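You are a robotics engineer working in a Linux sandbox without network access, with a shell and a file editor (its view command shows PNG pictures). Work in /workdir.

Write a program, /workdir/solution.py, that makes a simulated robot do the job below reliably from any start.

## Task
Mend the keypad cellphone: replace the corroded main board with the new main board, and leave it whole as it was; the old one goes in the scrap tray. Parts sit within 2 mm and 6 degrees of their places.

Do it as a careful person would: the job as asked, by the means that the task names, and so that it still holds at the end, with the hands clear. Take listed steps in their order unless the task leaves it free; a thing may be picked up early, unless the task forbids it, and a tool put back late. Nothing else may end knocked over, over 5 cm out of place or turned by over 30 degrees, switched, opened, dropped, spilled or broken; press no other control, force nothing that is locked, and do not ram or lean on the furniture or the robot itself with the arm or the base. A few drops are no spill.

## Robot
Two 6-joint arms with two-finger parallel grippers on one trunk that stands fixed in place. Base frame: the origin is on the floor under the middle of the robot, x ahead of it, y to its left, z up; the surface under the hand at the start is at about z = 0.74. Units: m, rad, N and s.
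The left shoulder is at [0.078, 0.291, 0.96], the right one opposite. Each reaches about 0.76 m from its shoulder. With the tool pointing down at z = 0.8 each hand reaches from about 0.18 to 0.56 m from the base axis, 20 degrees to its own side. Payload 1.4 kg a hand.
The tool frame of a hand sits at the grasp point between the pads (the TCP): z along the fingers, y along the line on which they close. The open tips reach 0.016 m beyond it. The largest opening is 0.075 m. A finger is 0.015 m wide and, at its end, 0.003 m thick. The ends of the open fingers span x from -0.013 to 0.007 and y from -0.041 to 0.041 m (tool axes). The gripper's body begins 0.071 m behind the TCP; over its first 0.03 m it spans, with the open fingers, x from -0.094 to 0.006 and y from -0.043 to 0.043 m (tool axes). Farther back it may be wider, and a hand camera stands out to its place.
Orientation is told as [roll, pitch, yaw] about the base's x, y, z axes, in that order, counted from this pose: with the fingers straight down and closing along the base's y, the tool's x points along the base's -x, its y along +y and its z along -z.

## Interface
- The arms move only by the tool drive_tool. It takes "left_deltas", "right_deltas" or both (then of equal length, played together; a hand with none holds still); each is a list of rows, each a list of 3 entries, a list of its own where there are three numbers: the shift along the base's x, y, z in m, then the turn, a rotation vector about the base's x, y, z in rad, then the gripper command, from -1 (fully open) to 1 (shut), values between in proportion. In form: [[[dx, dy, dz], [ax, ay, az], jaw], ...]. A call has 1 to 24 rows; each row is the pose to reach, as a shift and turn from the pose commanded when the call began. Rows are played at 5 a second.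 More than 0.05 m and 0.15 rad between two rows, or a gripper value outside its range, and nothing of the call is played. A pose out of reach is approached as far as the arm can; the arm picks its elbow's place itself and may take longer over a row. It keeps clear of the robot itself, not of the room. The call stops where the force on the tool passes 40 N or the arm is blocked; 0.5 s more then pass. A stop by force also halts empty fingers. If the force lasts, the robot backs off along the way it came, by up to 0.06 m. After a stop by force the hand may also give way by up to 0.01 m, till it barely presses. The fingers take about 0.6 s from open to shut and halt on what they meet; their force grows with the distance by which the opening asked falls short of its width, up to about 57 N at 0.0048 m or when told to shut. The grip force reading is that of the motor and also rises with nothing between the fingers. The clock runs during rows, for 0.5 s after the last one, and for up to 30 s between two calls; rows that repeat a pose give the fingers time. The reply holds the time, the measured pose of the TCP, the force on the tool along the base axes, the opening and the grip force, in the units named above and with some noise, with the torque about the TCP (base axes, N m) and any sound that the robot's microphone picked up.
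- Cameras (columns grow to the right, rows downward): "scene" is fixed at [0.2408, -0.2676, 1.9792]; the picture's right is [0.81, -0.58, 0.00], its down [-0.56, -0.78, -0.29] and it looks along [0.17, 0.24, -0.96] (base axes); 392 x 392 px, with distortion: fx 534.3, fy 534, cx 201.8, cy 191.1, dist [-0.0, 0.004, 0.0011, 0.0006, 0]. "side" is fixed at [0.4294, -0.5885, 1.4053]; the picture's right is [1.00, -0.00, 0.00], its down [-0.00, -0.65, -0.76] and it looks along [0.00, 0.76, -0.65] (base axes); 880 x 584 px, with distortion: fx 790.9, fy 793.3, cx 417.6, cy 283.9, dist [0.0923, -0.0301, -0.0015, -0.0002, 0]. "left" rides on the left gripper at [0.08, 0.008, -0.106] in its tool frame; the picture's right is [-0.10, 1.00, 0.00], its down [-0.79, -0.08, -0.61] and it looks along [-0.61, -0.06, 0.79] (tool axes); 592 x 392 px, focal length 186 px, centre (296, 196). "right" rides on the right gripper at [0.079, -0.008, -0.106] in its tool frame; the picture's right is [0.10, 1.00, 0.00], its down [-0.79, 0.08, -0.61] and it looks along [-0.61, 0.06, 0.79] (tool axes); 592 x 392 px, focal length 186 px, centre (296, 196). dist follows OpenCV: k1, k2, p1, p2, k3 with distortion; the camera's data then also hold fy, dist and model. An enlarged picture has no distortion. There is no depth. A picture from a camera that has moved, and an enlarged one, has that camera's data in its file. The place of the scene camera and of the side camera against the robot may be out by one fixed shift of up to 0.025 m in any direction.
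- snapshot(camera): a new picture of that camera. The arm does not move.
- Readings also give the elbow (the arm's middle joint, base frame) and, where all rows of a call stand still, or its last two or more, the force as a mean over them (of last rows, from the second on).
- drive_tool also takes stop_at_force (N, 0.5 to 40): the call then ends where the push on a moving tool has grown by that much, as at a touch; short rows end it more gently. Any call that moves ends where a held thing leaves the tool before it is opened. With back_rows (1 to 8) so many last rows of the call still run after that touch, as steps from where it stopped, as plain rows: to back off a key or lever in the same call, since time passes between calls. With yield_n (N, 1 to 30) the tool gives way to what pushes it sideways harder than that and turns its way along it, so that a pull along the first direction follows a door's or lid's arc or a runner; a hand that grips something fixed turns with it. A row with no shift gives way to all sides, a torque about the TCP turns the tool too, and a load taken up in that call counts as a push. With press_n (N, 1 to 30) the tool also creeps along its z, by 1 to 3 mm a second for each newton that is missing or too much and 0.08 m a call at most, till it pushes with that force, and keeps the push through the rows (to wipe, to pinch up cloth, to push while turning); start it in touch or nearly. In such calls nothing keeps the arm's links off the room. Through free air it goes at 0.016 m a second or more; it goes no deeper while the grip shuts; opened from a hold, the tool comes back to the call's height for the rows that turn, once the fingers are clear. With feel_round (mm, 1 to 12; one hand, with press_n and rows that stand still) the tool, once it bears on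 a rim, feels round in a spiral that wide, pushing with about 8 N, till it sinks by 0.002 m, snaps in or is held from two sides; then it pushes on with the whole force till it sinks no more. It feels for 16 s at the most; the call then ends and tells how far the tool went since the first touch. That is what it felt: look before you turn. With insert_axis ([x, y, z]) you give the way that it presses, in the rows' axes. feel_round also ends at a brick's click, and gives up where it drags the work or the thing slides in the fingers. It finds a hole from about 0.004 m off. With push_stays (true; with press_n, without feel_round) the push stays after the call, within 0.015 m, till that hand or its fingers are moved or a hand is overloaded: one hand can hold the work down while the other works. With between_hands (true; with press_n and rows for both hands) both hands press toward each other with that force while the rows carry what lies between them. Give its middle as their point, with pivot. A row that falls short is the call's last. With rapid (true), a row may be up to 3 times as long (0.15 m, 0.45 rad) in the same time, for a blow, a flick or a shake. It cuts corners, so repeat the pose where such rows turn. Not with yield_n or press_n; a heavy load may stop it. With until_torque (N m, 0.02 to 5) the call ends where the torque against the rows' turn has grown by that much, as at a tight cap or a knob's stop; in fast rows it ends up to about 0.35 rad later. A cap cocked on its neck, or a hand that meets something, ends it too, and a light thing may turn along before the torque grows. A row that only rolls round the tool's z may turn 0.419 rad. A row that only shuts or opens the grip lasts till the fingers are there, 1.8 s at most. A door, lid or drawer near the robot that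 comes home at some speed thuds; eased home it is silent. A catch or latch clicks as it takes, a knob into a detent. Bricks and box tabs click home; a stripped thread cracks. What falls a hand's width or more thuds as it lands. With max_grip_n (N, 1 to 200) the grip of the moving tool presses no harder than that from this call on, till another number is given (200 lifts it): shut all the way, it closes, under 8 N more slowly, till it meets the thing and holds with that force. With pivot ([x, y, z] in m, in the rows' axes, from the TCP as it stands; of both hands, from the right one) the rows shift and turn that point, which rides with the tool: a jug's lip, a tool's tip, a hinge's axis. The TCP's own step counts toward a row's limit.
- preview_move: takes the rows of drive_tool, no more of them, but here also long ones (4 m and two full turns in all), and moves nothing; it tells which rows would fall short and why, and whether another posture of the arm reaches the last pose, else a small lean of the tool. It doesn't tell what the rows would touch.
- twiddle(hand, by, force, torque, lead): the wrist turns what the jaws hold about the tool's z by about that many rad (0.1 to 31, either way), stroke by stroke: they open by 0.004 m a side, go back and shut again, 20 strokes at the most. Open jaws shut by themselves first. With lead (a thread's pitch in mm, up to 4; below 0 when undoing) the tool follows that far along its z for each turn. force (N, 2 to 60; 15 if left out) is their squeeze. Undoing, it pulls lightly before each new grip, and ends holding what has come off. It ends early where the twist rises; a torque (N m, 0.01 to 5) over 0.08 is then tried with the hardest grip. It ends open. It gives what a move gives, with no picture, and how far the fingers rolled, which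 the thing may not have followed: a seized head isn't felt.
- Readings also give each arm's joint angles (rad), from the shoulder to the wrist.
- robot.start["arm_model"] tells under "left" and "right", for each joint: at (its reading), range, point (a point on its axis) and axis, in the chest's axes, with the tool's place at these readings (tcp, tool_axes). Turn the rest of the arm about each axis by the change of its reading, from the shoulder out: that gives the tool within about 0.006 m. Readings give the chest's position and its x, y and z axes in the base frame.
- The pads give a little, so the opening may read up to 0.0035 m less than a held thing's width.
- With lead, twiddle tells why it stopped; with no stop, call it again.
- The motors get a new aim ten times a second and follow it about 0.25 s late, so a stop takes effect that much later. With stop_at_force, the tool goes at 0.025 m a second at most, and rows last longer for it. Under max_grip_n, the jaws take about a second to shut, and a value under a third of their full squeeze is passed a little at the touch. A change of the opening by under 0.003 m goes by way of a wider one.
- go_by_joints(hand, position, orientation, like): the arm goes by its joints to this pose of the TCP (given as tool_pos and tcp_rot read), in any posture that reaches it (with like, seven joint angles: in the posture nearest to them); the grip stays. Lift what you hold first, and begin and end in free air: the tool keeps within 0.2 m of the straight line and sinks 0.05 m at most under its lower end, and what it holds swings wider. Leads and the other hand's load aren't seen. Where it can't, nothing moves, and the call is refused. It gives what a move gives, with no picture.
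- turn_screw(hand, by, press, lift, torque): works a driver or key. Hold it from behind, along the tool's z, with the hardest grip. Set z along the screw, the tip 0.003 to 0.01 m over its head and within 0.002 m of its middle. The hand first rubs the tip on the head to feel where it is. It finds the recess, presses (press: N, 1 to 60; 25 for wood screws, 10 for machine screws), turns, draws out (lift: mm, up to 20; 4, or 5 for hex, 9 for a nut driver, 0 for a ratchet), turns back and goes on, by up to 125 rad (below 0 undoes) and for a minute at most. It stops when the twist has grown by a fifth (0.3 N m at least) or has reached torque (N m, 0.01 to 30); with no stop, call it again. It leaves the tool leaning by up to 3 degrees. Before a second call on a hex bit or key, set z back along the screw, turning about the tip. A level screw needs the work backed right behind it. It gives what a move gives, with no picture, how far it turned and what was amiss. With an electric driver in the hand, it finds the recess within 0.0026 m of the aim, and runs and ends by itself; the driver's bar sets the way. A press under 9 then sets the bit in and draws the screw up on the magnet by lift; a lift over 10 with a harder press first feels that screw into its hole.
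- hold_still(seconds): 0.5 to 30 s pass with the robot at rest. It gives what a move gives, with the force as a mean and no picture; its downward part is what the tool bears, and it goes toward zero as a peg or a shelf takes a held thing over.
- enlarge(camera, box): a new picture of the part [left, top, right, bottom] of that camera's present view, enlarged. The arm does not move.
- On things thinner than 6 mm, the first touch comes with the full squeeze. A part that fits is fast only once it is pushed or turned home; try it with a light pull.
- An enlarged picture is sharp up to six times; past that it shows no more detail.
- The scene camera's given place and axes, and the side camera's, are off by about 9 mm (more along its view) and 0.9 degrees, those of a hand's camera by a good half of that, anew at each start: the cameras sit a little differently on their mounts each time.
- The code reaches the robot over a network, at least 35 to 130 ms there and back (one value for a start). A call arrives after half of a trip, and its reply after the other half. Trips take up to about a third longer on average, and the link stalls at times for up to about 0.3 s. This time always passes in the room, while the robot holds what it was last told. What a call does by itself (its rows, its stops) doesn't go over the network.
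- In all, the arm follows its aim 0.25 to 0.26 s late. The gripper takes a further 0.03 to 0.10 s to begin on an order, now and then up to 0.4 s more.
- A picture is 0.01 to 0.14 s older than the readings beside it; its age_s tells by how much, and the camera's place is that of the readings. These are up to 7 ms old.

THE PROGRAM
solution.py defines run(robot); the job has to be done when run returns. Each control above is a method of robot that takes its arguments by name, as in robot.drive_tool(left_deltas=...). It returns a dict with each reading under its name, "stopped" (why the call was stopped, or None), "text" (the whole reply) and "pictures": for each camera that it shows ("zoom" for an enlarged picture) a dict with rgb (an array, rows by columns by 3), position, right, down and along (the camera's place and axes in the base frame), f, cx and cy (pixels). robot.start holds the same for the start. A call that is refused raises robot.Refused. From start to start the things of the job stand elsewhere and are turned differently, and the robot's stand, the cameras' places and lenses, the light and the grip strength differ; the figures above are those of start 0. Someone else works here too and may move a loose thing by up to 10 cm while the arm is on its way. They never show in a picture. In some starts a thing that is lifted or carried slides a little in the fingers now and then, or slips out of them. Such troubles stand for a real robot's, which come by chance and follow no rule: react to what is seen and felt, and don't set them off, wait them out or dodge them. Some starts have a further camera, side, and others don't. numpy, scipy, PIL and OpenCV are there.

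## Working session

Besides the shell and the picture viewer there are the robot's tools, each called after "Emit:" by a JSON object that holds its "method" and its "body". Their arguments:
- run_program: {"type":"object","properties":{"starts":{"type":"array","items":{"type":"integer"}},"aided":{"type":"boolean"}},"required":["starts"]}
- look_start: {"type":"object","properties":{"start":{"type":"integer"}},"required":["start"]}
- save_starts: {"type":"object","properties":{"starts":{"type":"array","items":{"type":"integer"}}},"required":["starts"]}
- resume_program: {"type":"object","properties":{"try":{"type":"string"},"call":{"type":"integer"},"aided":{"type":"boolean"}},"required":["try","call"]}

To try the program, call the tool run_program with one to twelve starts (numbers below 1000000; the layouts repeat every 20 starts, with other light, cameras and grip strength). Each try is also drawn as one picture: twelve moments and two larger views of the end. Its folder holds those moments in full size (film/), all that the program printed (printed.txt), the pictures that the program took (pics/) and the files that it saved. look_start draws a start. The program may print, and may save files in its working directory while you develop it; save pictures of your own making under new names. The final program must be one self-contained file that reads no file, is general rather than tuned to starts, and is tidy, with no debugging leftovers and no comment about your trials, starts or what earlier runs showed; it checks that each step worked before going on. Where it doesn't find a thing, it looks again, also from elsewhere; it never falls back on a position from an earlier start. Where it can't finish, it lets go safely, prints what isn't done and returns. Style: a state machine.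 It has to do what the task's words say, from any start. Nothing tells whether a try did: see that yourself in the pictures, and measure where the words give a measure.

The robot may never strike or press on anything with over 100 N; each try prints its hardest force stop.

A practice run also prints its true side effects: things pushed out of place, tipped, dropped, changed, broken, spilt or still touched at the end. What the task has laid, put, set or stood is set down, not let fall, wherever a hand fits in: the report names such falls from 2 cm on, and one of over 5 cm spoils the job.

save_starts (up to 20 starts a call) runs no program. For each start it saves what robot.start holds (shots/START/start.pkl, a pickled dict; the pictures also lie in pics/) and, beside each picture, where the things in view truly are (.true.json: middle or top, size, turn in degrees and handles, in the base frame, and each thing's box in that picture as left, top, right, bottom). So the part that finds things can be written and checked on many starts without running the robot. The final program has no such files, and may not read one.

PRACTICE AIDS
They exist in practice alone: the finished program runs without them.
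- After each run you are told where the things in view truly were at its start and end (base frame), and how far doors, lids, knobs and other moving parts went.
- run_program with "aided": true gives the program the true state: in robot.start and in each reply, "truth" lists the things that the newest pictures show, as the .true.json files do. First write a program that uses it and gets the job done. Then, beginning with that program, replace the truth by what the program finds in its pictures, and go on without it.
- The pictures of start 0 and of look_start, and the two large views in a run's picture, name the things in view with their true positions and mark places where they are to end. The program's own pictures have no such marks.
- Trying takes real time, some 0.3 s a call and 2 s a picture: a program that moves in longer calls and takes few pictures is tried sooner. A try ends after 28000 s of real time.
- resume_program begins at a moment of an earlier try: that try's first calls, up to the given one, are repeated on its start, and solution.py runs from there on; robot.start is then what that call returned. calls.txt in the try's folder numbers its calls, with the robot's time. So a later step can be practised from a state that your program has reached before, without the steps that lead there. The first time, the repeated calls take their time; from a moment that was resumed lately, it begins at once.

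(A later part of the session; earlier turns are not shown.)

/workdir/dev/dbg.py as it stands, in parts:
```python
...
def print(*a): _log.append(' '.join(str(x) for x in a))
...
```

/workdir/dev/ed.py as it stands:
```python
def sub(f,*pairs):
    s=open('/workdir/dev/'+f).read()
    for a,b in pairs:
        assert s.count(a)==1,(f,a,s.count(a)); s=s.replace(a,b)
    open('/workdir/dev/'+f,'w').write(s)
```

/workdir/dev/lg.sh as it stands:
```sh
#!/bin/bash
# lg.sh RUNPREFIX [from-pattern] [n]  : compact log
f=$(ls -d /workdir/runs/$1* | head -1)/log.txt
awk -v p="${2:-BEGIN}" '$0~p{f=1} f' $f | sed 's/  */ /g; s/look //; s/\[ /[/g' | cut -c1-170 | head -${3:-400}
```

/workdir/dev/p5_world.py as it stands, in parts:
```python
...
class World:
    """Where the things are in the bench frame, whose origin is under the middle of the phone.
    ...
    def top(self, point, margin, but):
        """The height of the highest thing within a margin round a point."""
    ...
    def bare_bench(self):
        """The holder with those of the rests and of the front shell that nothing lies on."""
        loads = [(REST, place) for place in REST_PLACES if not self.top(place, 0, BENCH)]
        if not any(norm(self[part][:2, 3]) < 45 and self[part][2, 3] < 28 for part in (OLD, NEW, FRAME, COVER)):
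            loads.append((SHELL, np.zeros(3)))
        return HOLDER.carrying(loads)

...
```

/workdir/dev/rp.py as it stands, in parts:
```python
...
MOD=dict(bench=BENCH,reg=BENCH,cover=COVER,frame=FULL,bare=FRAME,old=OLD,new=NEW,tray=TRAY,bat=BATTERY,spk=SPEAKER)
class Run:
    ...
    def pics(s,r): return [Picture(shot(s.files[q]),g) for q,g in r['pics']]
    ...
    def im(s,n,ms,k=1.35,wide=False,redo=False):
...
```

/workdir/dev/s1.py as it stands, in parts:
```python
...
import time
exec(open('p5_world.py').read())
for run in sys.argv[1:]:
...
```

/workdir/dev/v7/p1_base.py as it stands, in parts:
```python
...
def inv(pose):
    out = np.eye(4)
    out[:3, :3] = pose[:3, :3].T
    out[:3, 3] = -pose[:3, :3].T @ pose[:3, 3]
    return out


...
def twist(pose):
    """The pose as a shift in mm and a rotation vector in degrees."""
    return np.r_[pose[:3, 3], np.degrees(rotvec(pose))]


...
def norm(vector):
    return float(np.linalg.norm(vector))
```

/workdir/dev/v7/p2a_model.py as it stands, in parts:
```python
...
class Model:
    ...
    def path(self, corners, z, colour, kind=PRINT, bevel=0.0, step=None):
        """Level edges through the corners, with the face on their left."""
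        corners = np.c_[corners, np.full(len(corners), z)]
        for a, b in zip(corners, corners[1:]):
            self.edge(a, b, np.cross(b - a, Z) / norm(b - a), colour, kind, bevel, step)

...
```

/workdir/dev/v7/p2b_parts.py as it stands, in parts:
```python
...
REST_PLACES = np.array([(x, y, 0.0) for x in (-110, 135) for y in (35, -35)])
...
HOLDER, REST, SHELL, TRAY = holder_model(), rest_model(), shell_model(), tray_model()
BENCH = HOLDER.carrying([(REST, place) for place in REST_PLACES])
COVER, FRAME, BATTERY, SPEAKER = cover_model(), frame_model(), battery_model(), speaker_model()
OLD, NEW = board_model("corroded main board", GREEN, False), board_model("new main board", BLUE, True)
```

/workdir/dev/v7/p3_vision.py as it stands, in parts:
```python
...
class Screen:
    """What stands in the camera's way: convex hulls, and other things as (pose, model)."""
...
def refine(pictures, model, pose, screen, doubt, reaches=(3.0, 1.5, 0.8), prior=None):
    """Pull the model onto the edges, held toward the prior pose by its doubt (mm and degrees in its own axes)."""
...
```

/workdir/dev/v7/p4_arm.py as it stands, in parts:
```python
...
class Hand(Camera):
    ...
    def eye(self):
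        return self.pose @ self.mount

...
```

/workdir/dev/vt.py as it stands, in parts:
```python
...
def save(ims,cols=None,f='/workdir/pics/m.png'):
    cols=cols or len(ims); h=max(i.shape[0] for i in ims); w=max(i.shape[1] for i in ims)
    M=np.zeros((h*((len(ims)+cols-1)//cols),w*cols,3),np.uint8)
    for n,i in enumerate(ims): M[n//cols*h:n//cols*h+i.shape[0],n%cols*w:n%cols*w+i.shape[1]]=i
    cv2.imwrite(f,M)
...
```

Emit:
{"method": "run_program", "body": {"starts": [142,104,111,100], "aided": true}}

```text
start 142: the program ran to its end; ended at 416 s after 352 calls; force stops 0; side effects: none; picture: runs/035_start142/film.png
truly, at the start (base frame, m): new main board middle [0.598, 0.055, 0.76], turned -45.0 degrees; front shell middle [0.503, 0.151, 0.771], turned -45.0 degrees; orange back cover middle [0.503, 0.151, 0.78], turned -45.0 degrees; scrap top [0.683, -0.03, 0.752], turned -45.0 degrees; phone holder middle [0.503, 0.151, 0.758], turned -45.0 degrees; repair board middle [0.489, 0.136, 0.748], turned -45.0 degrees; repair leaflet middle [0.674, 0.319, 0.873], turned -48.0 degrees; scrap tray middle [0.683, -0.03, 0.76], turned -45.0 degrees
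truly, at the end (base frame, m): new main board middle [0.503, 0.15, 0.776], turned -45.0 degrees; keypad phone battery middle [0.486, 0.134, 0.779], turned -45.0 degrees; loudspeaker middle [0.534, 0.182, 0.78], turned -45.0 degrees; front shell middle [0.503, 0.15, 0.771], turned -45.0 degrees; inner frame middle [0.503, 0.15, 0.778], turned -45.0 degrees; orange back cover middle [0.503, 0.15, 0.78], turned -45.0 degrees; corroded main board middle [0.675, -0.032, 0.756], turned -59.0 degrees; scrap top [0.683, -0.03, 0.752], turned -45.0 degrees; phone holder middle [0.503, 0.15, 0.758], turned -45.0 degrees; repair board middle [0.489, 0.136, 0.748], turned -45.0 degrees
truly, parts that move: return box right front ear turns from 90 (shut) to 0 (open) degrees: -0 at the start, -0 to -0 on the way, -0 at the end; return box right side turns from 90 (shut) to 0 (open) degrees: 0 at the start, 0 to 0 on the way, 0 at the end
The phone has its new main board and is closed; the corroded

start 104: the program ran to its end; ended at 300 s after 314 calls; force stops 0; side effects: none; picture: runs/035_start104/film.png
truly, at the start (base frame, m): new main board middle [0.457, 0.055, 0.76], turned -45.0 degrees; front shell middle [0.361, 0.151, 0.771], turned -45.0 degrees; orange back cover middle [0.361, 0.151, 0.78], turned -45.0 degrees; scrap top [0.542, -0.03, 0.752], turned -45.0 degrees; repair leaflet middle [0.539, 0.314, 0.873], turned -48.0 degrees; phone holder middle [0.361, 0.151, 0.758], turned -45.0 degrees; repair board middle [0.347, 0.136, 0.748], turned -45.0 degrees; scrap tray middle [0.542, -0.03, 0.76], turned -45.0 degrees
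truly, at the end (base frame, m): new main board middle [0.362, 0.151, 0.776], turned -45.0 degrees; keypad phone battery middle [0.345, 0.134, 0.779], turned -45.0 degrees; loudspeaker middle [0.393, 0.182, 0.78], turned -45.0 degrees; front shell middle [0.361, 0.151, 0.771], turned -45.0 degrees; inner frame middle [0.361, 0.151, 0.778], turned -45.0 degrees; orange back cover middle [0.361, 0.151, 0.78], turned -45.0 degrees; corroded main board middle [0.536, -0.033, 0.756], turned -45.0 degrees; scrap top [0.542, -0.03, 0.752], turned -45.0 degrees; phone holder middle [0.361, 0.151, 0.758], turned -45.0 degrees; repair board middle [0.347, 0.136, 0.748], turned -45.0 degrees; repair leaflet middle [0.539, 0.314, 0.873], turned -48.0 degrees
The phone has its new main board and is closed; the corroded

start 111: the program ran to its end; ended at 349 s after 229 calls; force stops 0; side effects: none; picture: runs/035_start111/film.png
truly, at the start (base frame, m): new main board middle [0.563, 0.091, 0.76], turned -45.0 degrees; front shell middle [0.467, 0.186, 0.771], turned -45.0 degrees; orange back cover middle [0.467, 0.186, 0.78], turned -45.0 degrees; scrap top [0.637, 0.028, 0.752], turned -53.0 degrees; phone holder middle [0.467, 0.186, 0.758], turned -45.0 degrees; repair board middle [0.453, 0.172, 0.748], turned -45.0 degrees; repair leaflet middle [0.628, 0.364, 0.873], turned -48.0 degrees; scrap tray middle [0.637, 0.028, 0.76], turned -53.0 degrees
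truly, at the end (base frame, m): new main board middle [0.563, 0.091, 0.76], turned -45.0 degrees; front shell middle [0.467, 0.186, 0.771], turned -45.0 degrees; orange back cover middle [0.467, 0.186, 0.78], turned -45.0 degrees; scrap top [0.637, 0.028, 0.752], turned -53.0 degrees; phone holder middle [0.467, 0.186, 0.758], turned -45.0 degrees; repair board middle [0.453, 0.172, 0.748], turned -45.0 degrees; repair leaflet middle [0.628, 0.364, 0.873], turned -48.0 degrees
 fingers and the 
seek: the right camera doesn't make out its fingers and the 
seek: the right camera doesn't make out its fingers and the 
Not in place: corroded main board, new main board, inner fra

start 100: the program ran to its end; ended at 368 s after 358 calls; force stops 0; side effects: none; picture: runs/035_start100/film.png
truly, at the start (base frame, m): new main board middle [0.528, -0.015, 0.76], turned -45.0 degrees; front shell middle [0.432, 0.08, 0.771], turned -45.0 degrees; orange back cover middle [0.432, 0.08, 0.78], turned -45.0 degrees; scrap top [0.571, -0.101, 0.752], turned 133.0 degrees; phone holder middle [0.432, 0.08, 0.758], turned -45.0 degrees; repair board middle [0.418, 0.066, 0.748], turned -45.0 degrees; repair leaflet middle [0.599, 0.252, 0.873], turned -45.0 degrees; scrap tray middle [0.571, -0.101, 0.76], turned 133.0 degrees
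truly, at the end (base frame, m): new main board middle [0.432, 0.08, 0.776], turned -45.0 degrees; keypad phone battery middle [0.416, 0.064, 0.779], turned -45.0 degrees; loudspeaker middle [0.463, 0.112, 0.78], turned -45.0 degrees; front shell middle [0.432, 0.08, 0.771], turned -45.0 degrees; inner frame middle [0.432, 0.08, 0.778], turned -45.0 degrees; orange back cover middle [0.432, 0.08, 0.78], turned -45.0 degrees; corroded main board middle [0.564, -0.104, 0.756], turned -47.0 degrees; scrap top [0.571, -0.101, 0.752], turned 133.0 degrees; phone holder middle [0.432, 0.08, 0.758], turned -45.0 degrees; repair board middle [0.418, 0.066, 0.748], turned -45.0 degrees; repair leaflet middle [0.599, 0.252, 0.873], turned -45.0 degrees
The phone has its new main board and is closed; the corroded
```

```bash
cd /workdir/dev; ./lg.sh 035_start111 BEGIN 24; ./lg.sh 035_start142 BEGIN 14; ls /workdir/runs/035_start111/pics | head -24 | tr '\n' ' '
```

```text
#0 t=0 BEGIN 
#6 t=5 SEEK tray 
 calibrate right True [78.7 -18.8 -108.8] 0.86/92
seek: the right camera doesn't make out its fingers and the holder
#20 t=21 RECOVER tray 
#20 t=21 SEEK new 
seek: the right camera doesn't make out its fingers and the holder
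#33 t=41 RECOVER new 
#33 t=41 SEEK tray 
seek: the right camera doesn't make out its fingers and the holder
#46 t=62 RECOVER tray 
#46 t=62 SEEK new 
seek: the right camera doesn't make out its fingers and the holder
#59 t=82 RECOVER new 
#59 t=82 SEEK tray 
seek: the right camera doesn't make out its fingers and the holder
#72 t=101 RECOVER tray 
#72 t=101 SEEK new 
seek: the right camera doesn't make out its fingers and the holder
#85 t=121 RECOVER new 
#85 t=121 SEEK tray 
seek: the right camera doesn't make out its fingers and the holder
#98 t=141 RECOVER tray 
#98 t=141 SEEK new 
#0 t=0 BEGIN 
#6 t=4 SEEK tray 
 calibrate right True [81.1 -8.6 -105. ] 0.89/101
 bench [474.1 147.5 745. 0. 0. -43.9] offset [-15.1 -21.4 -5.8] lean [0.4 -2.9 4.9] 0.62/160
 #15 scan right tray True 0.98/159 [255.1 -1.6 0. 0. 0. 0.3]
#15 t=17 SEEK new 
 #20 scan right new True 0.84/206 [131.6 -2.3 4.2 0.3 0.4 0.6]
#20 t=29 APPROACH cover clear
 plan left yaw 90 pitch 0 room [0.27, 0.97] 12 0.0
 calibrate left True [80.7 8.3 -105.5] 0.92/105
 bench [474.1 147.5 745. 0. 0. -43.9] offset [-19. -20.5 -3.8] lean [-0.2 1.2 1.4] 0.89/211
 #28 cover b0.86/178 p1.00/189 [0.1 -0.1 -0.3 0.3 -0.1 -0.1] tool [-0. -3.7 37.7] lag -1 Fz -0.2 
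#28 t=45 REACH cover clear
 #32 cover b0.81/136 p1.00/189 [0.1 -0.1 -0.2 0.2 -0.2 -0.2] tool [-1.2 -0.4 22. ] lag -4 Fz 1.0 
000_left.json 000_left.png 000_right.json 000_right.png 000_scene.json 000_scene.png 000_side.json 000_side.png 004_scene.json 004_scene.png 005_zoom.json 005_zoom.png 006_side.json 006_side.png 007_zoom.json 007_zoom.png 011_zoom.json 011_zoom.png 012_right.json 012_right.png 013_zoom.json 013_zoom.png 015_right.json 015_right.png 
```

```bash
cd /workdir/dev; python3 - <<'EOF'
from rp import *
R=Run('035_start111')
rs=[r for r in R.rec if r['n']<=20 and r['model']=='reg']
for r in rs: print(r['n'],round(r['support'],2),r['count'],twist(inv(r['guesses'][0])@r['pose']).round(1))
R2=Run('035_start142'); r2=[r for r in R2.rec if r['model']=='reg'][0]
save([R.im(r['n'],'reg',1.1) for r in rs[:3]]+[R2.im(r2['n'],'reg',1.1)],2)
EOF
grep -h "bench \[" /workdir/runs/033_start91/log.txt /workdir/runs/031_start71/log.txt
```

```text
11 0.54 172 [ 0.  11.5 14.5  2.7  0.8  1.5]
14 0.57 200 [ 2.1 10.4 14.6  2.7  0.7  1.5]
17 0.54 154 [-0.5 12.1 16.   2.7  1.   1.3]
20 0.59 196 [ 4.  11.7 14.2  2.7  0.6  1.3]
  bench [477.1 192.7 745.    0.    0.  -45.1] offset [ 3.3 13.5 -2.4] lean [ 1.7 -0.9  5.1] 0.92/213
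  bench [477.1 192.7 745.    0.    0.  -45.1] offset [ 10.3   5.8 -12.2] lean [-2.7 -0.5 -1.7] 0.77/227
  bench [459.9 181.5 745.    0.    0.  -45.1] offset [-0.9 -6.4 -2.8] lean [ 1.7 -1.   5.1] 0.79/170
  bench [459.9 181.5 745.    0.    0.  -45.1] offset [  6.  -15.5 -11.5] lean [-2.7 -0.6 -1.9] 0.75/221
```

View /workdir/pics/m.png

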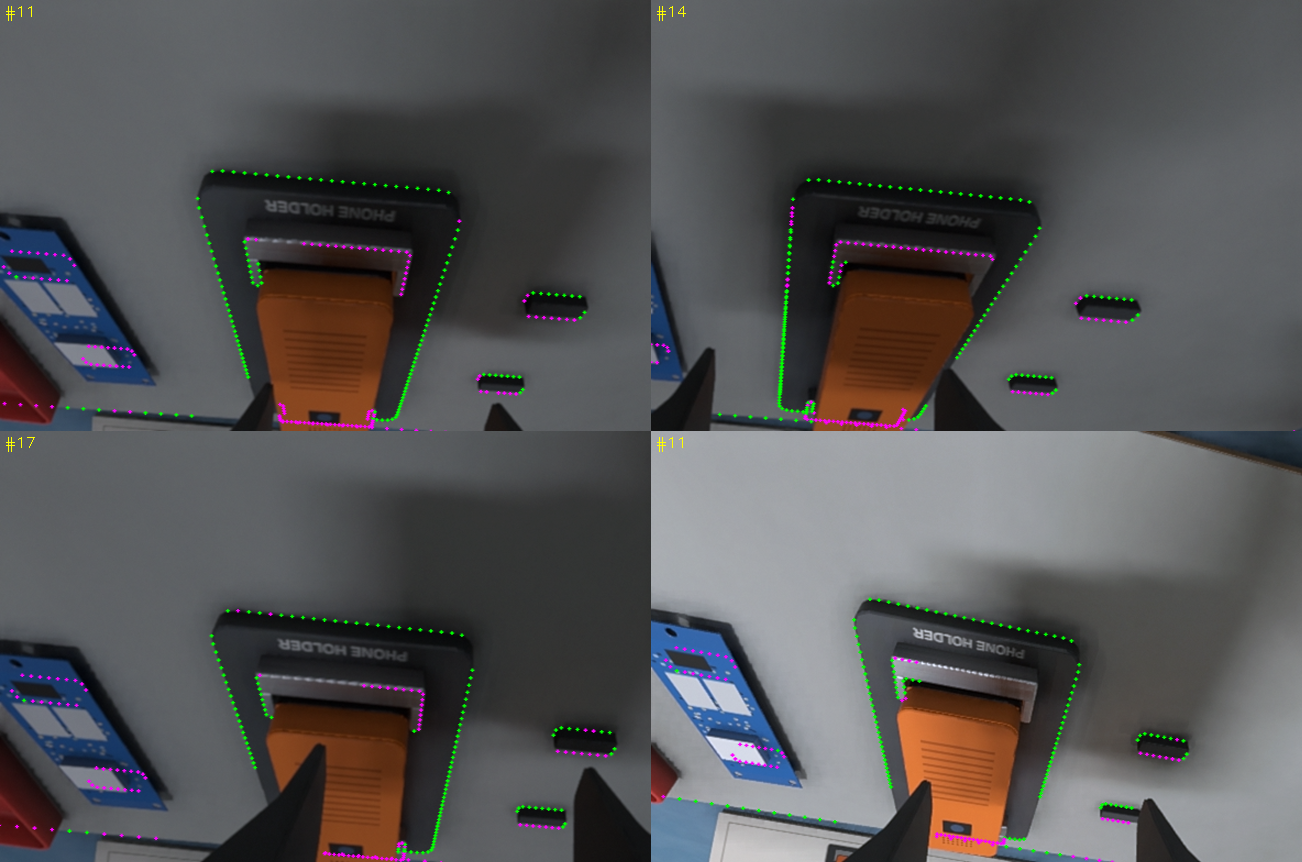

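```bash
cd /workdir/dev; grep -h "bench \[" /workdir/runs/0{27,28,31,32,33,34}*/log.txt | awk '{print $NF}' | sort | head -12 | tr '\n' ' '; cat > s2.py <<'EOF'
# first registrations, scored anew with the screen taken from the fitted view
from rp import *
exec(open('p5_world.py').read())
out=[]
for run in sys.argv[1:]:
  for d in sorted(glob.glob('/workdir/runs/'+run)):
    R=Run(os.path.basename(d))
    for r in [r for r in R.rec if r['model']=='reg' and r['args'][1]==55][:2]:
        w=World(); view=r['guesses'][0]; w.lying={BENCH:np.eye(4)}
        back={v:k for k,v in dict(cover=0).items()}
        for p,m in r['things']: w.lying[FRAME if m in('frame','bare') else MOD[m]]=inv(view)@p
        w.missing={k:v for k,v in w.missing.items() if k not in w.lying}
        model=w.bare_bench()
        sc=Screen(r['hulls'],[(r['pose']@inv(view)@p,MOD[m]) for p,m in r['things']])
        f=refine(R.pics(r),model,r['pose'],sc,np.array([1,1,1,.3,.3,.3])*12,(1.5,0.8),view)
        out.append((round(r['support'],2),round(f.support,2),f.count,os.path.basename(d)[-3:],round(norm(twist(inv(f.pose)@r['pose'])[:3]),1)))
for o in sorted(out)[:14]: print(o)
print(np.mean([o[0] for o in out]),np.mean([o[1] for o in out]),min(o[1] for o in out))
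EOF
python3 - <<'EOF'
from ed import sub
sub('p5_world.py',('''        loads = [(REST, place) for place in REST_PLACES if not self.top(place, 0, BENCH)]
''','''        loads = [(REST, place) for place in REST_PLACES if NEW in self.lying and not self.top(place, 0, BENCH)]
'''))
EOF
python3 s2.py '035*' '034*' '028*'
```

```text
0.60/122 0.61/124 0.62/127 0.62/188 0.63/203 0.65/173 0.65/174 0.66/132 0.66/165 0.67/150 0.67/151 0.68/153 (np.float64(0.54), np.float64(0.72), 166, '111', 0.1)
(np.float64(0.54), np.float64(0.73), 172, '104', 0.1)
(np.float64(0.57), np.float64(0.7), 189, '111', 0.1)
(np.float64(0.62), np.float64(0.68), 143, '104', 0.4)
(np.float64(0.62), np.float64(0.74), 167, '142', 0.1)
(np.float64(0.67), np.float64(0.81), 188, 't85', 0.1)
(np.float64(0.69), np.float64(0.73), 195, 't79', 0.0)
(np.float64(0.69), np.float64(0.76), 159, 't65', 0.1)
(np.float64(0.7), np.float64(0.75), 200, 't73', 0.0)
(np.float64(0.71), np.float64(0.74), 198, 't65', 0.1)
(np.float64(0.71), np.float64(0.8), 191, 't60', 0.1)
(np.float64(0.72), np.float64(0.71), 178, 't68', 0.0)
(np.float64(0.72), np.float64(0.73), 187, 't72', 0.0)
(np.float64(0.72), np.float64(0.74), 202, 't62', 0.0)
0.7630357142857143 0.8148214285714285 0.68
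```

```bash
cd /workdir/dev; ls; wc -l p*.py; cat p5_world.py
```

```text
a1.py
a10.py
a2.py
a3.py
a4.py
a5.py
a6.py
a7.py
a8.py
a9.py
build.sh
cal.pkl
dbg.py
e1.py
e10.py
e11.py
e2.py
e3.py
e4.py
e5.py
e6.py
e7.py
e8.py
e9.py
e_a.py
e_b.py
e_c.py
e_d.py
ed.py
fl.py
geo.py
inj.py
kin.py
ld.py
lg.sh
lib.py
lib0.py
mg.py
mk.sh
mkres.py
mont.py
opt.py
p1_base.py
p2a_model.py
p2b_parts.py
p3_vision.py
p4_arm.py
p4_old.py
p5_world.py
p6_task.py
rp.py
s1.py
s2.py
sm.py
t1.py
t2.py
t3.py
t4.py
t5.py
v1
v2
v3
v4
v5
v6
v7
vt.py
w1.py
w2.py
w3.py
x1.py
x2.py
x3.py
x4.py
x5.py
x6.py
x7.py
y1.py
y10.py
y2.py
y3.py
y4.py
y5.py
y6.py
y7.py
y8.py
y9.py
z1.py
z2.py
z3.py
z4.py
   78 p1_base.py
   83 p2a_model.py
  113 p2b_parts.py
  244 p3_vision.py
  282 p4_arm.py
  202 p4_old.py
  238 p5_world.py
  574 p6_task.py
 1814 total


# ---------------------------------------------------------------- what is where

# seat: the part's pose in the phone, or in the frame for a rider; guide: the height over the seat at which it meets
# the part below; play: how far off it still goes in; lift: the height at which it is carried; handle: where the
# fingertips go; widths: the width of the grip for each yaw of the hand.
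Handling = namedtuple("Handling", "seat guide play lift handle widths")
BOARD_HANDLING = Handling(shift(-0.2, 0.4, 24), 5.0, 1.3, 40, (0, 18, 2.0), {90: 26, 0: 20, -90: 26, 180: 20})
HANDLING = {
    COVER: Handling(shift(0, -0.2, 24.1), 11.5, 1.0, 46, (0, 0, 4.5), {90: 54, -90: 54}),
    SPEAKER: Handling(shift(0, 45, 2.7), 4.0, 0.8, 44, (0, 0, 4.5), {90: 22, 0: 16, -90: 22, 180: 16}),
    BATTERY: Handling(shift(0, -23.2, 2.7), 4.0, 0.8, 44, (0, 0, 2.5), {90: 34, -90: 34}),
    FRAME: Handling(shift(0, 0.5, 24.6), 7.0, 0.8, 41, (0, 16, 2.9), {90: 47, -90: 47}),
    NEW: BOARD_HANDLING,
    OLD: BOARD_HANDLING,
}
RIDERS = (BATTERY, SPEAKER)
STACK = (NEW, FRAME, BATTERY, SPEAKER, COVER)
LATCHING = (FRAME, COVER)
BELOW = {FRAME: (NEW,), COVER: (FRAME, *RIDERS)}
MAT_AREAS = np.array([(200, -20), (0, -20), (-200, -20)])


def misfit(part, pose, seat):
    """How far a part's corners are beside their places at the most, and how far above them at the least and most."""
    corners = part.corners(np.eye(4))[::2]
    error = moved(inv(seat) @ pose, corners) - corners
    return np.abs(error[:, :2]).max(), error[:, 2].min(), error[:, 2].max()


def overlap(thing, pose, other, other_pose, margin=0.0):
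    """Whether two things overlap as seen from above, the first with a margin round it."""
    outlines = [cv2.convexHull(corners[:, :2].astype(np.float32))
                for corners in (thing.corners(pose, margin), other.corners(other_pose))]
    return cv2.intersectConvexConvex(*outlines)[0] > 5


def find_phone(camera):
    """The holder's pose in the base frame and the camera's pose beside it, from the orange cover; None if not seen."""
    picture = camera.snapshot()
    hue, saturation, value = cv2.split(cv2.cvtColor(np.clip(picture.rgb / 255, 0, 1), cv2.COLOR_RGB2HSV))
    orange = (hue > 10) & (hue < 42) & (saturation > 0.5) & (value > 0.2)
    _, _, stats, middles = cv2.connectedComponentsWithStats(orange.astype(np.uint8))
    blobs = []
    for area, middle in zip(stats[1:, cv2.CC_STAT_AREA], middles[1:]):
        ray = picture.pose[:3, :3] @ picture.rays(middle)
        depth = (TABLE_HEIGHT + 39 - picture.pose[2, 3]) / min(ray[2], -0.1)
        share = area * (depth / picture.f) ** 2 / (COVER.size[0] * COVER.size[1])
        if 0.25 < share < 3:
            blobs.append((abs(np.log(share)), middle, depth, picture.pose[:3, 3] + depth * ray))
    for _, middle, depth, point in sorted(blobs, key=lambda blob: blob[0])[:4]:
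        close = camera.enlarge(middle + np.array([[-1, -1], [1, 1]]) * 120 * picture.f / depth)
        guess = inv(picture.pose) @ shift(*point - 15 * Z)
        cover = locate([close], COVER, [guess], Screen(camera.fingers()), (20, 20, 20, 2, 2, 20), 35, 180, 2.0, 6)
        screen = Screen(camera.fingers(), [(cover.pose, COVER)])
        holder = refine([close], BENCH, cover.pose @ inv(HANDLING[COVER].seat), screen, (3, 3, 3, 1, 1, 1))
        if cover.good and holder.plausible:
            pose = picture.pose @ holder.pose
            pose[:3, 3] += (pose[:3, 3] - picture.pose[:3, 3]) * (
                (TABLE_HEIGHT - pose[2, 3]) / (pose[2, 3] - picture.pose[2, 3]))
            return levelled(pose), inv(holder.pose)
    return None


class World:
    """Where the things are in the bench frame, whose origin is under the middle of the phone.

    The battery and the loudspeaker ride in their bays of the frame; one that has been shaken out lies on its own.
    A missing thing has yet to be found, and its pose only tells where the search begins.
    """

    def __init__(self):
        self.lying = {BENCH: np.eye(4), **{part: HANDLING[part].seat for part in (OLD, FRAME, COVER)}}
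        self.missing = {thing: shift(*MAT_AREAS[0]) for thing in (NEW, TRAY)}
        self.held = self.hand = self.grip = None
        self.overseers = []

    def __getitem__(self, thing):
        if thing is self.held:
            return self.hand.pose @ self.grip
        return self.seat(thing) if self.riding(thing) else {**self.missing, **self.lying}[thing]

    def __setitem__(self, thing, pose):
        if thing in (TRAY, SPEAKER) and abs(heading(inv(self[thing]) @ pose)) > 90:
            pose = pose @ turn(Z, 180)
        if thing is TRAY:
            pose = shift(*pose[:2, 3]) @ turn(Z, heading(pose))
        self.missing.pop(thing, None)
        self.lying[thing] = pose
        if thing is self.held:
            self.grip = inv(self.hand.pose) @ pose
        elif thing in RIDERS and self.in_seat(thing):
            del self.lying[thing]

    def riding(self, part):
        return part not in self.lying and part not in self.missing

    def model(self, thing):
        if thing is not FRAME:
            return thing
        return FRAME.carrying([(rider, HANDLING[rider].seat[:3, 3]) for rider in RIDERS if self.riding(rider)])

    def seat(self, part):
        """Where a part belongs; the frame has to pass over the can of the board below it."""
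        seat = HANDLING[part].seat
        if part in RIDERS:
            seat = self[FRAME] @ seat
        if part is FRAME:
            seat = shift(*np.clip(self[NEW] - HANDLING[NEW].seat, -1, 1)[:2, 3]) @ seat
        return seat

    def in_seat(self, part):
        beside, _, above = misfit(part, self[part], self.seat(part))
        return part not in self.missing and max(beside, above) < (2.1 if part is SPEAKER else 1.7)

    def in_tray(self, part):
        corners = part.corners(inv(self[TRAY]) @ self[part])[::2]
        return bool(np.all(np.abs(corners[:, :2]) < TRAY.size[:2] / 2) and np.ptp(corners[:, 2]) < 16)

    def take(self, hand, part):
        """The part is gripped; what lies loose on it may come along or stay behind."""
        self.lying[part] = self[part]
        self.held, self.hand, self.grip = part, hand, inv(hand.pose) @ self[part]
        for rider in RIDERS:
            if part is FRAME and rider in self.lying and overlap(part, self[part], rider, self[rider]):
                self.missing[rider] = self.lying.pop(rider)

    def leave(self):
        if self.held:
            self.lying[self.held], self.held = levelled(self[self.held]), None

    def lose(self):
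        """The held part has fallen onto what lies under it."""
        part, pose = self.held, levelled(self[self.held])
        pose[2, 3] = min(pose[2, 3], self.top(pose[:3, 3], 0, part))
        self.lying[part], self.held = pose, None

    def top(self, point, margin, but):
        """The height of the highest thing within a margin round a point."""
        height = 0.0
        for thing in self.lying:
            local = moved(inv(self[thing]), point)
            for low, high in self.model(thing).boxes if thing is not but else ():
                if np.all((local > low - margin)[:2] & (local < high + margin)[:2]):
                    height = max(height, moved(self[thing], [*np.clip(local, low, high)[:2], high[2]])[2])
        return height

    def screen(self, camera, but):
        view = inv(camera.eye)
        return Screen(camera.fingers(),
                      [(view @ self[thing], self.model(thing)) for thing in self.lying if thing is not but])

    def bare_bench(self):
        """The holder with those of the rests and of the front shell that nothing lies on."""
        loads = [(REST, place) for place in REST_PLACES if NEW in self.lying and not self.top(place, 0, BENCH)]
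        if not any(norm(self[part][:2, 3]) < 45 and self[part][2, 3] < 28 for part in (OLD, NEW, FRAME, COVER)):
            loads.append((SHELL, np.zeros(3)))
        return HOLDER.carrying(loads)

    def register(self, hand, pictures, radius):
        """Correct the hand's pose by the holder as its camera sees it. Where the fit is poor it is sought farther
        off and at other heights, but the shorter the way that the hand has gone, the more its readings count."""
        view, screen = inv(hand.eye), self.screen(hand, BENCH)
        model = self.bare_bench()
        doubt = np.array([1, 1, 1, 0.3, 0.3, 0.3]) * min(0.8 + 0.03 * hand.roamed, radius, 12)
        lead = 1.2 if hand.roamed < 80 else 0.3
        fit = refine(pictures, model, view, screen, doubt) if hand.roamed < 80 else Fit(view)
        for lifts in ([0], [-1, 1, -2, 2]):
            if fit.support < 0.78:
                guesses = [view @ shift(z=lift * (2.5 + radius / 6)) for lift in lifts]
                other = locate(pictures, model, guesses, screen, doubt, radius + 4, radius / 8, 1.5 + radius / 50)
                fit = other if other.merit > fit.merit + lead else fit
        fit.good &= fit.count > 80
        if fit.good:
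            hand.correct(inv(fit.pose))
        return fit

    def glimpse(self, camera, pictures, thing, pose, radius):
        """The best fit of a thing within a radius of a pose."""
        doubt = np.array([1, 1, 1, 0.8, 0.8, 0.8]) * min(radius, 5)
        return locate(pictures, self.model(thing), [inv(camera.eye) @ pose], self.screen(camera, thing), doubt,
                      radius, radius / 2)

    def sight(self, camera, pictures, thing, pose, radius):
        fit = self.glimpse(camera, pictures, thing, pose, radius)
        if fit.good:
            self[thing] = camera.eye @ fit.pose
        return fit

    def look(self, hand, thing, radius=6):
        """Locate the hand, where it has the holder in view, and a thing that should be about where it was."""
        area, distance = thing.corners(self[thing], radius), abs(self[thing][0, 3])
        if distance < 40 and thing not in RIDERS:
            pictures = [hand.close_up(np.vstack([area, BENCH.corners(np.eye(4), 3)]))]
        else:
            pictures = [hand.close_up(area)] + ([hand.snapshot()] if distance < 210 else [])
        if distance < 210:
            self.register(hand, pictures[::-1], radius)
        return self.sight(hand, pictures, thing, self[thing], radius)

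    def planes(self, middle):
        """The planes near a point that a part may lie in: level, or leaning on the phone or on a wall of the tray."""
        ridges = [(shift(side * 30), side) for side in (1, -1)]
        ridges += [(self[TRAY] @ shift(wall), side) for wall in (49, -49) for side in (1, -1)]
        slopes = [ridge @ shift(side * 19, 0, 11) @ turn(Y, side * 31) for ridge, side in ridges]
        return ([shift(*middle, height) for height in (3, 16, 29)]
                + [slope for slope in slopes if norm(slope[:2, 3] - middle) < 85])

    def scan(self, camera, thing, middle):
        """Search for a thing at any heading round a point. Unless it would be buried under something else there,
        confirm it in a close-up."""
        view = inv(camera.eye)
        picture = camera.close_up(thing.corners(shift(*middle), 110))
        guesses = [view @ plane for plane in ([shift(*middle)] if thing is TRAY else self.planes(middle))]
        fit = locate([picture], self.model(thing), guesses, self.screen(camera, thing), (9, 9, 9, 9, 9, 9), 125, 180,
                     min(3.0, thing.size[0] / 15), 8, view @ self[thing])
        pose = camera.eye @ fit.pose
        buried = thing is not TRAY and self.top(pose[:3, 3], 0, thing) > pose[2, 3] + thing.size[2] + 8
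        if fit.count <= 25 or buried:
            return False
        return self.sight(camera, [camera.close_up(thing.corners(pose, 20))], thing, pose, 8).good

    def scrapped(self, cameras):
        """Whether one of the cameras sees the corroded board lie in the tray; None if none of them sees both."""
        verdict = None
        for camera in cameras:
            if not verdict and all(self.scan(camera, thing, self[TRAY][:2, 3]) for thing in (TRAY, OLD)):
                verdict = self.in_tray(OLD)
        return verdict

    def muster(self, hand):
        """Check that the riders are still in their bays; tells those that aren't."""
        pictures = [hand.close_up(FRAME.corners(self[FRAME], 6))]
        gone = {rider: self[rider] for rider in filter(self.riding, RIDERS)
                if not self.glimpse(hand, pictures, rider, self[rider], 0.5).good}
        self.missing.update(gone)
        return list(gone)
```

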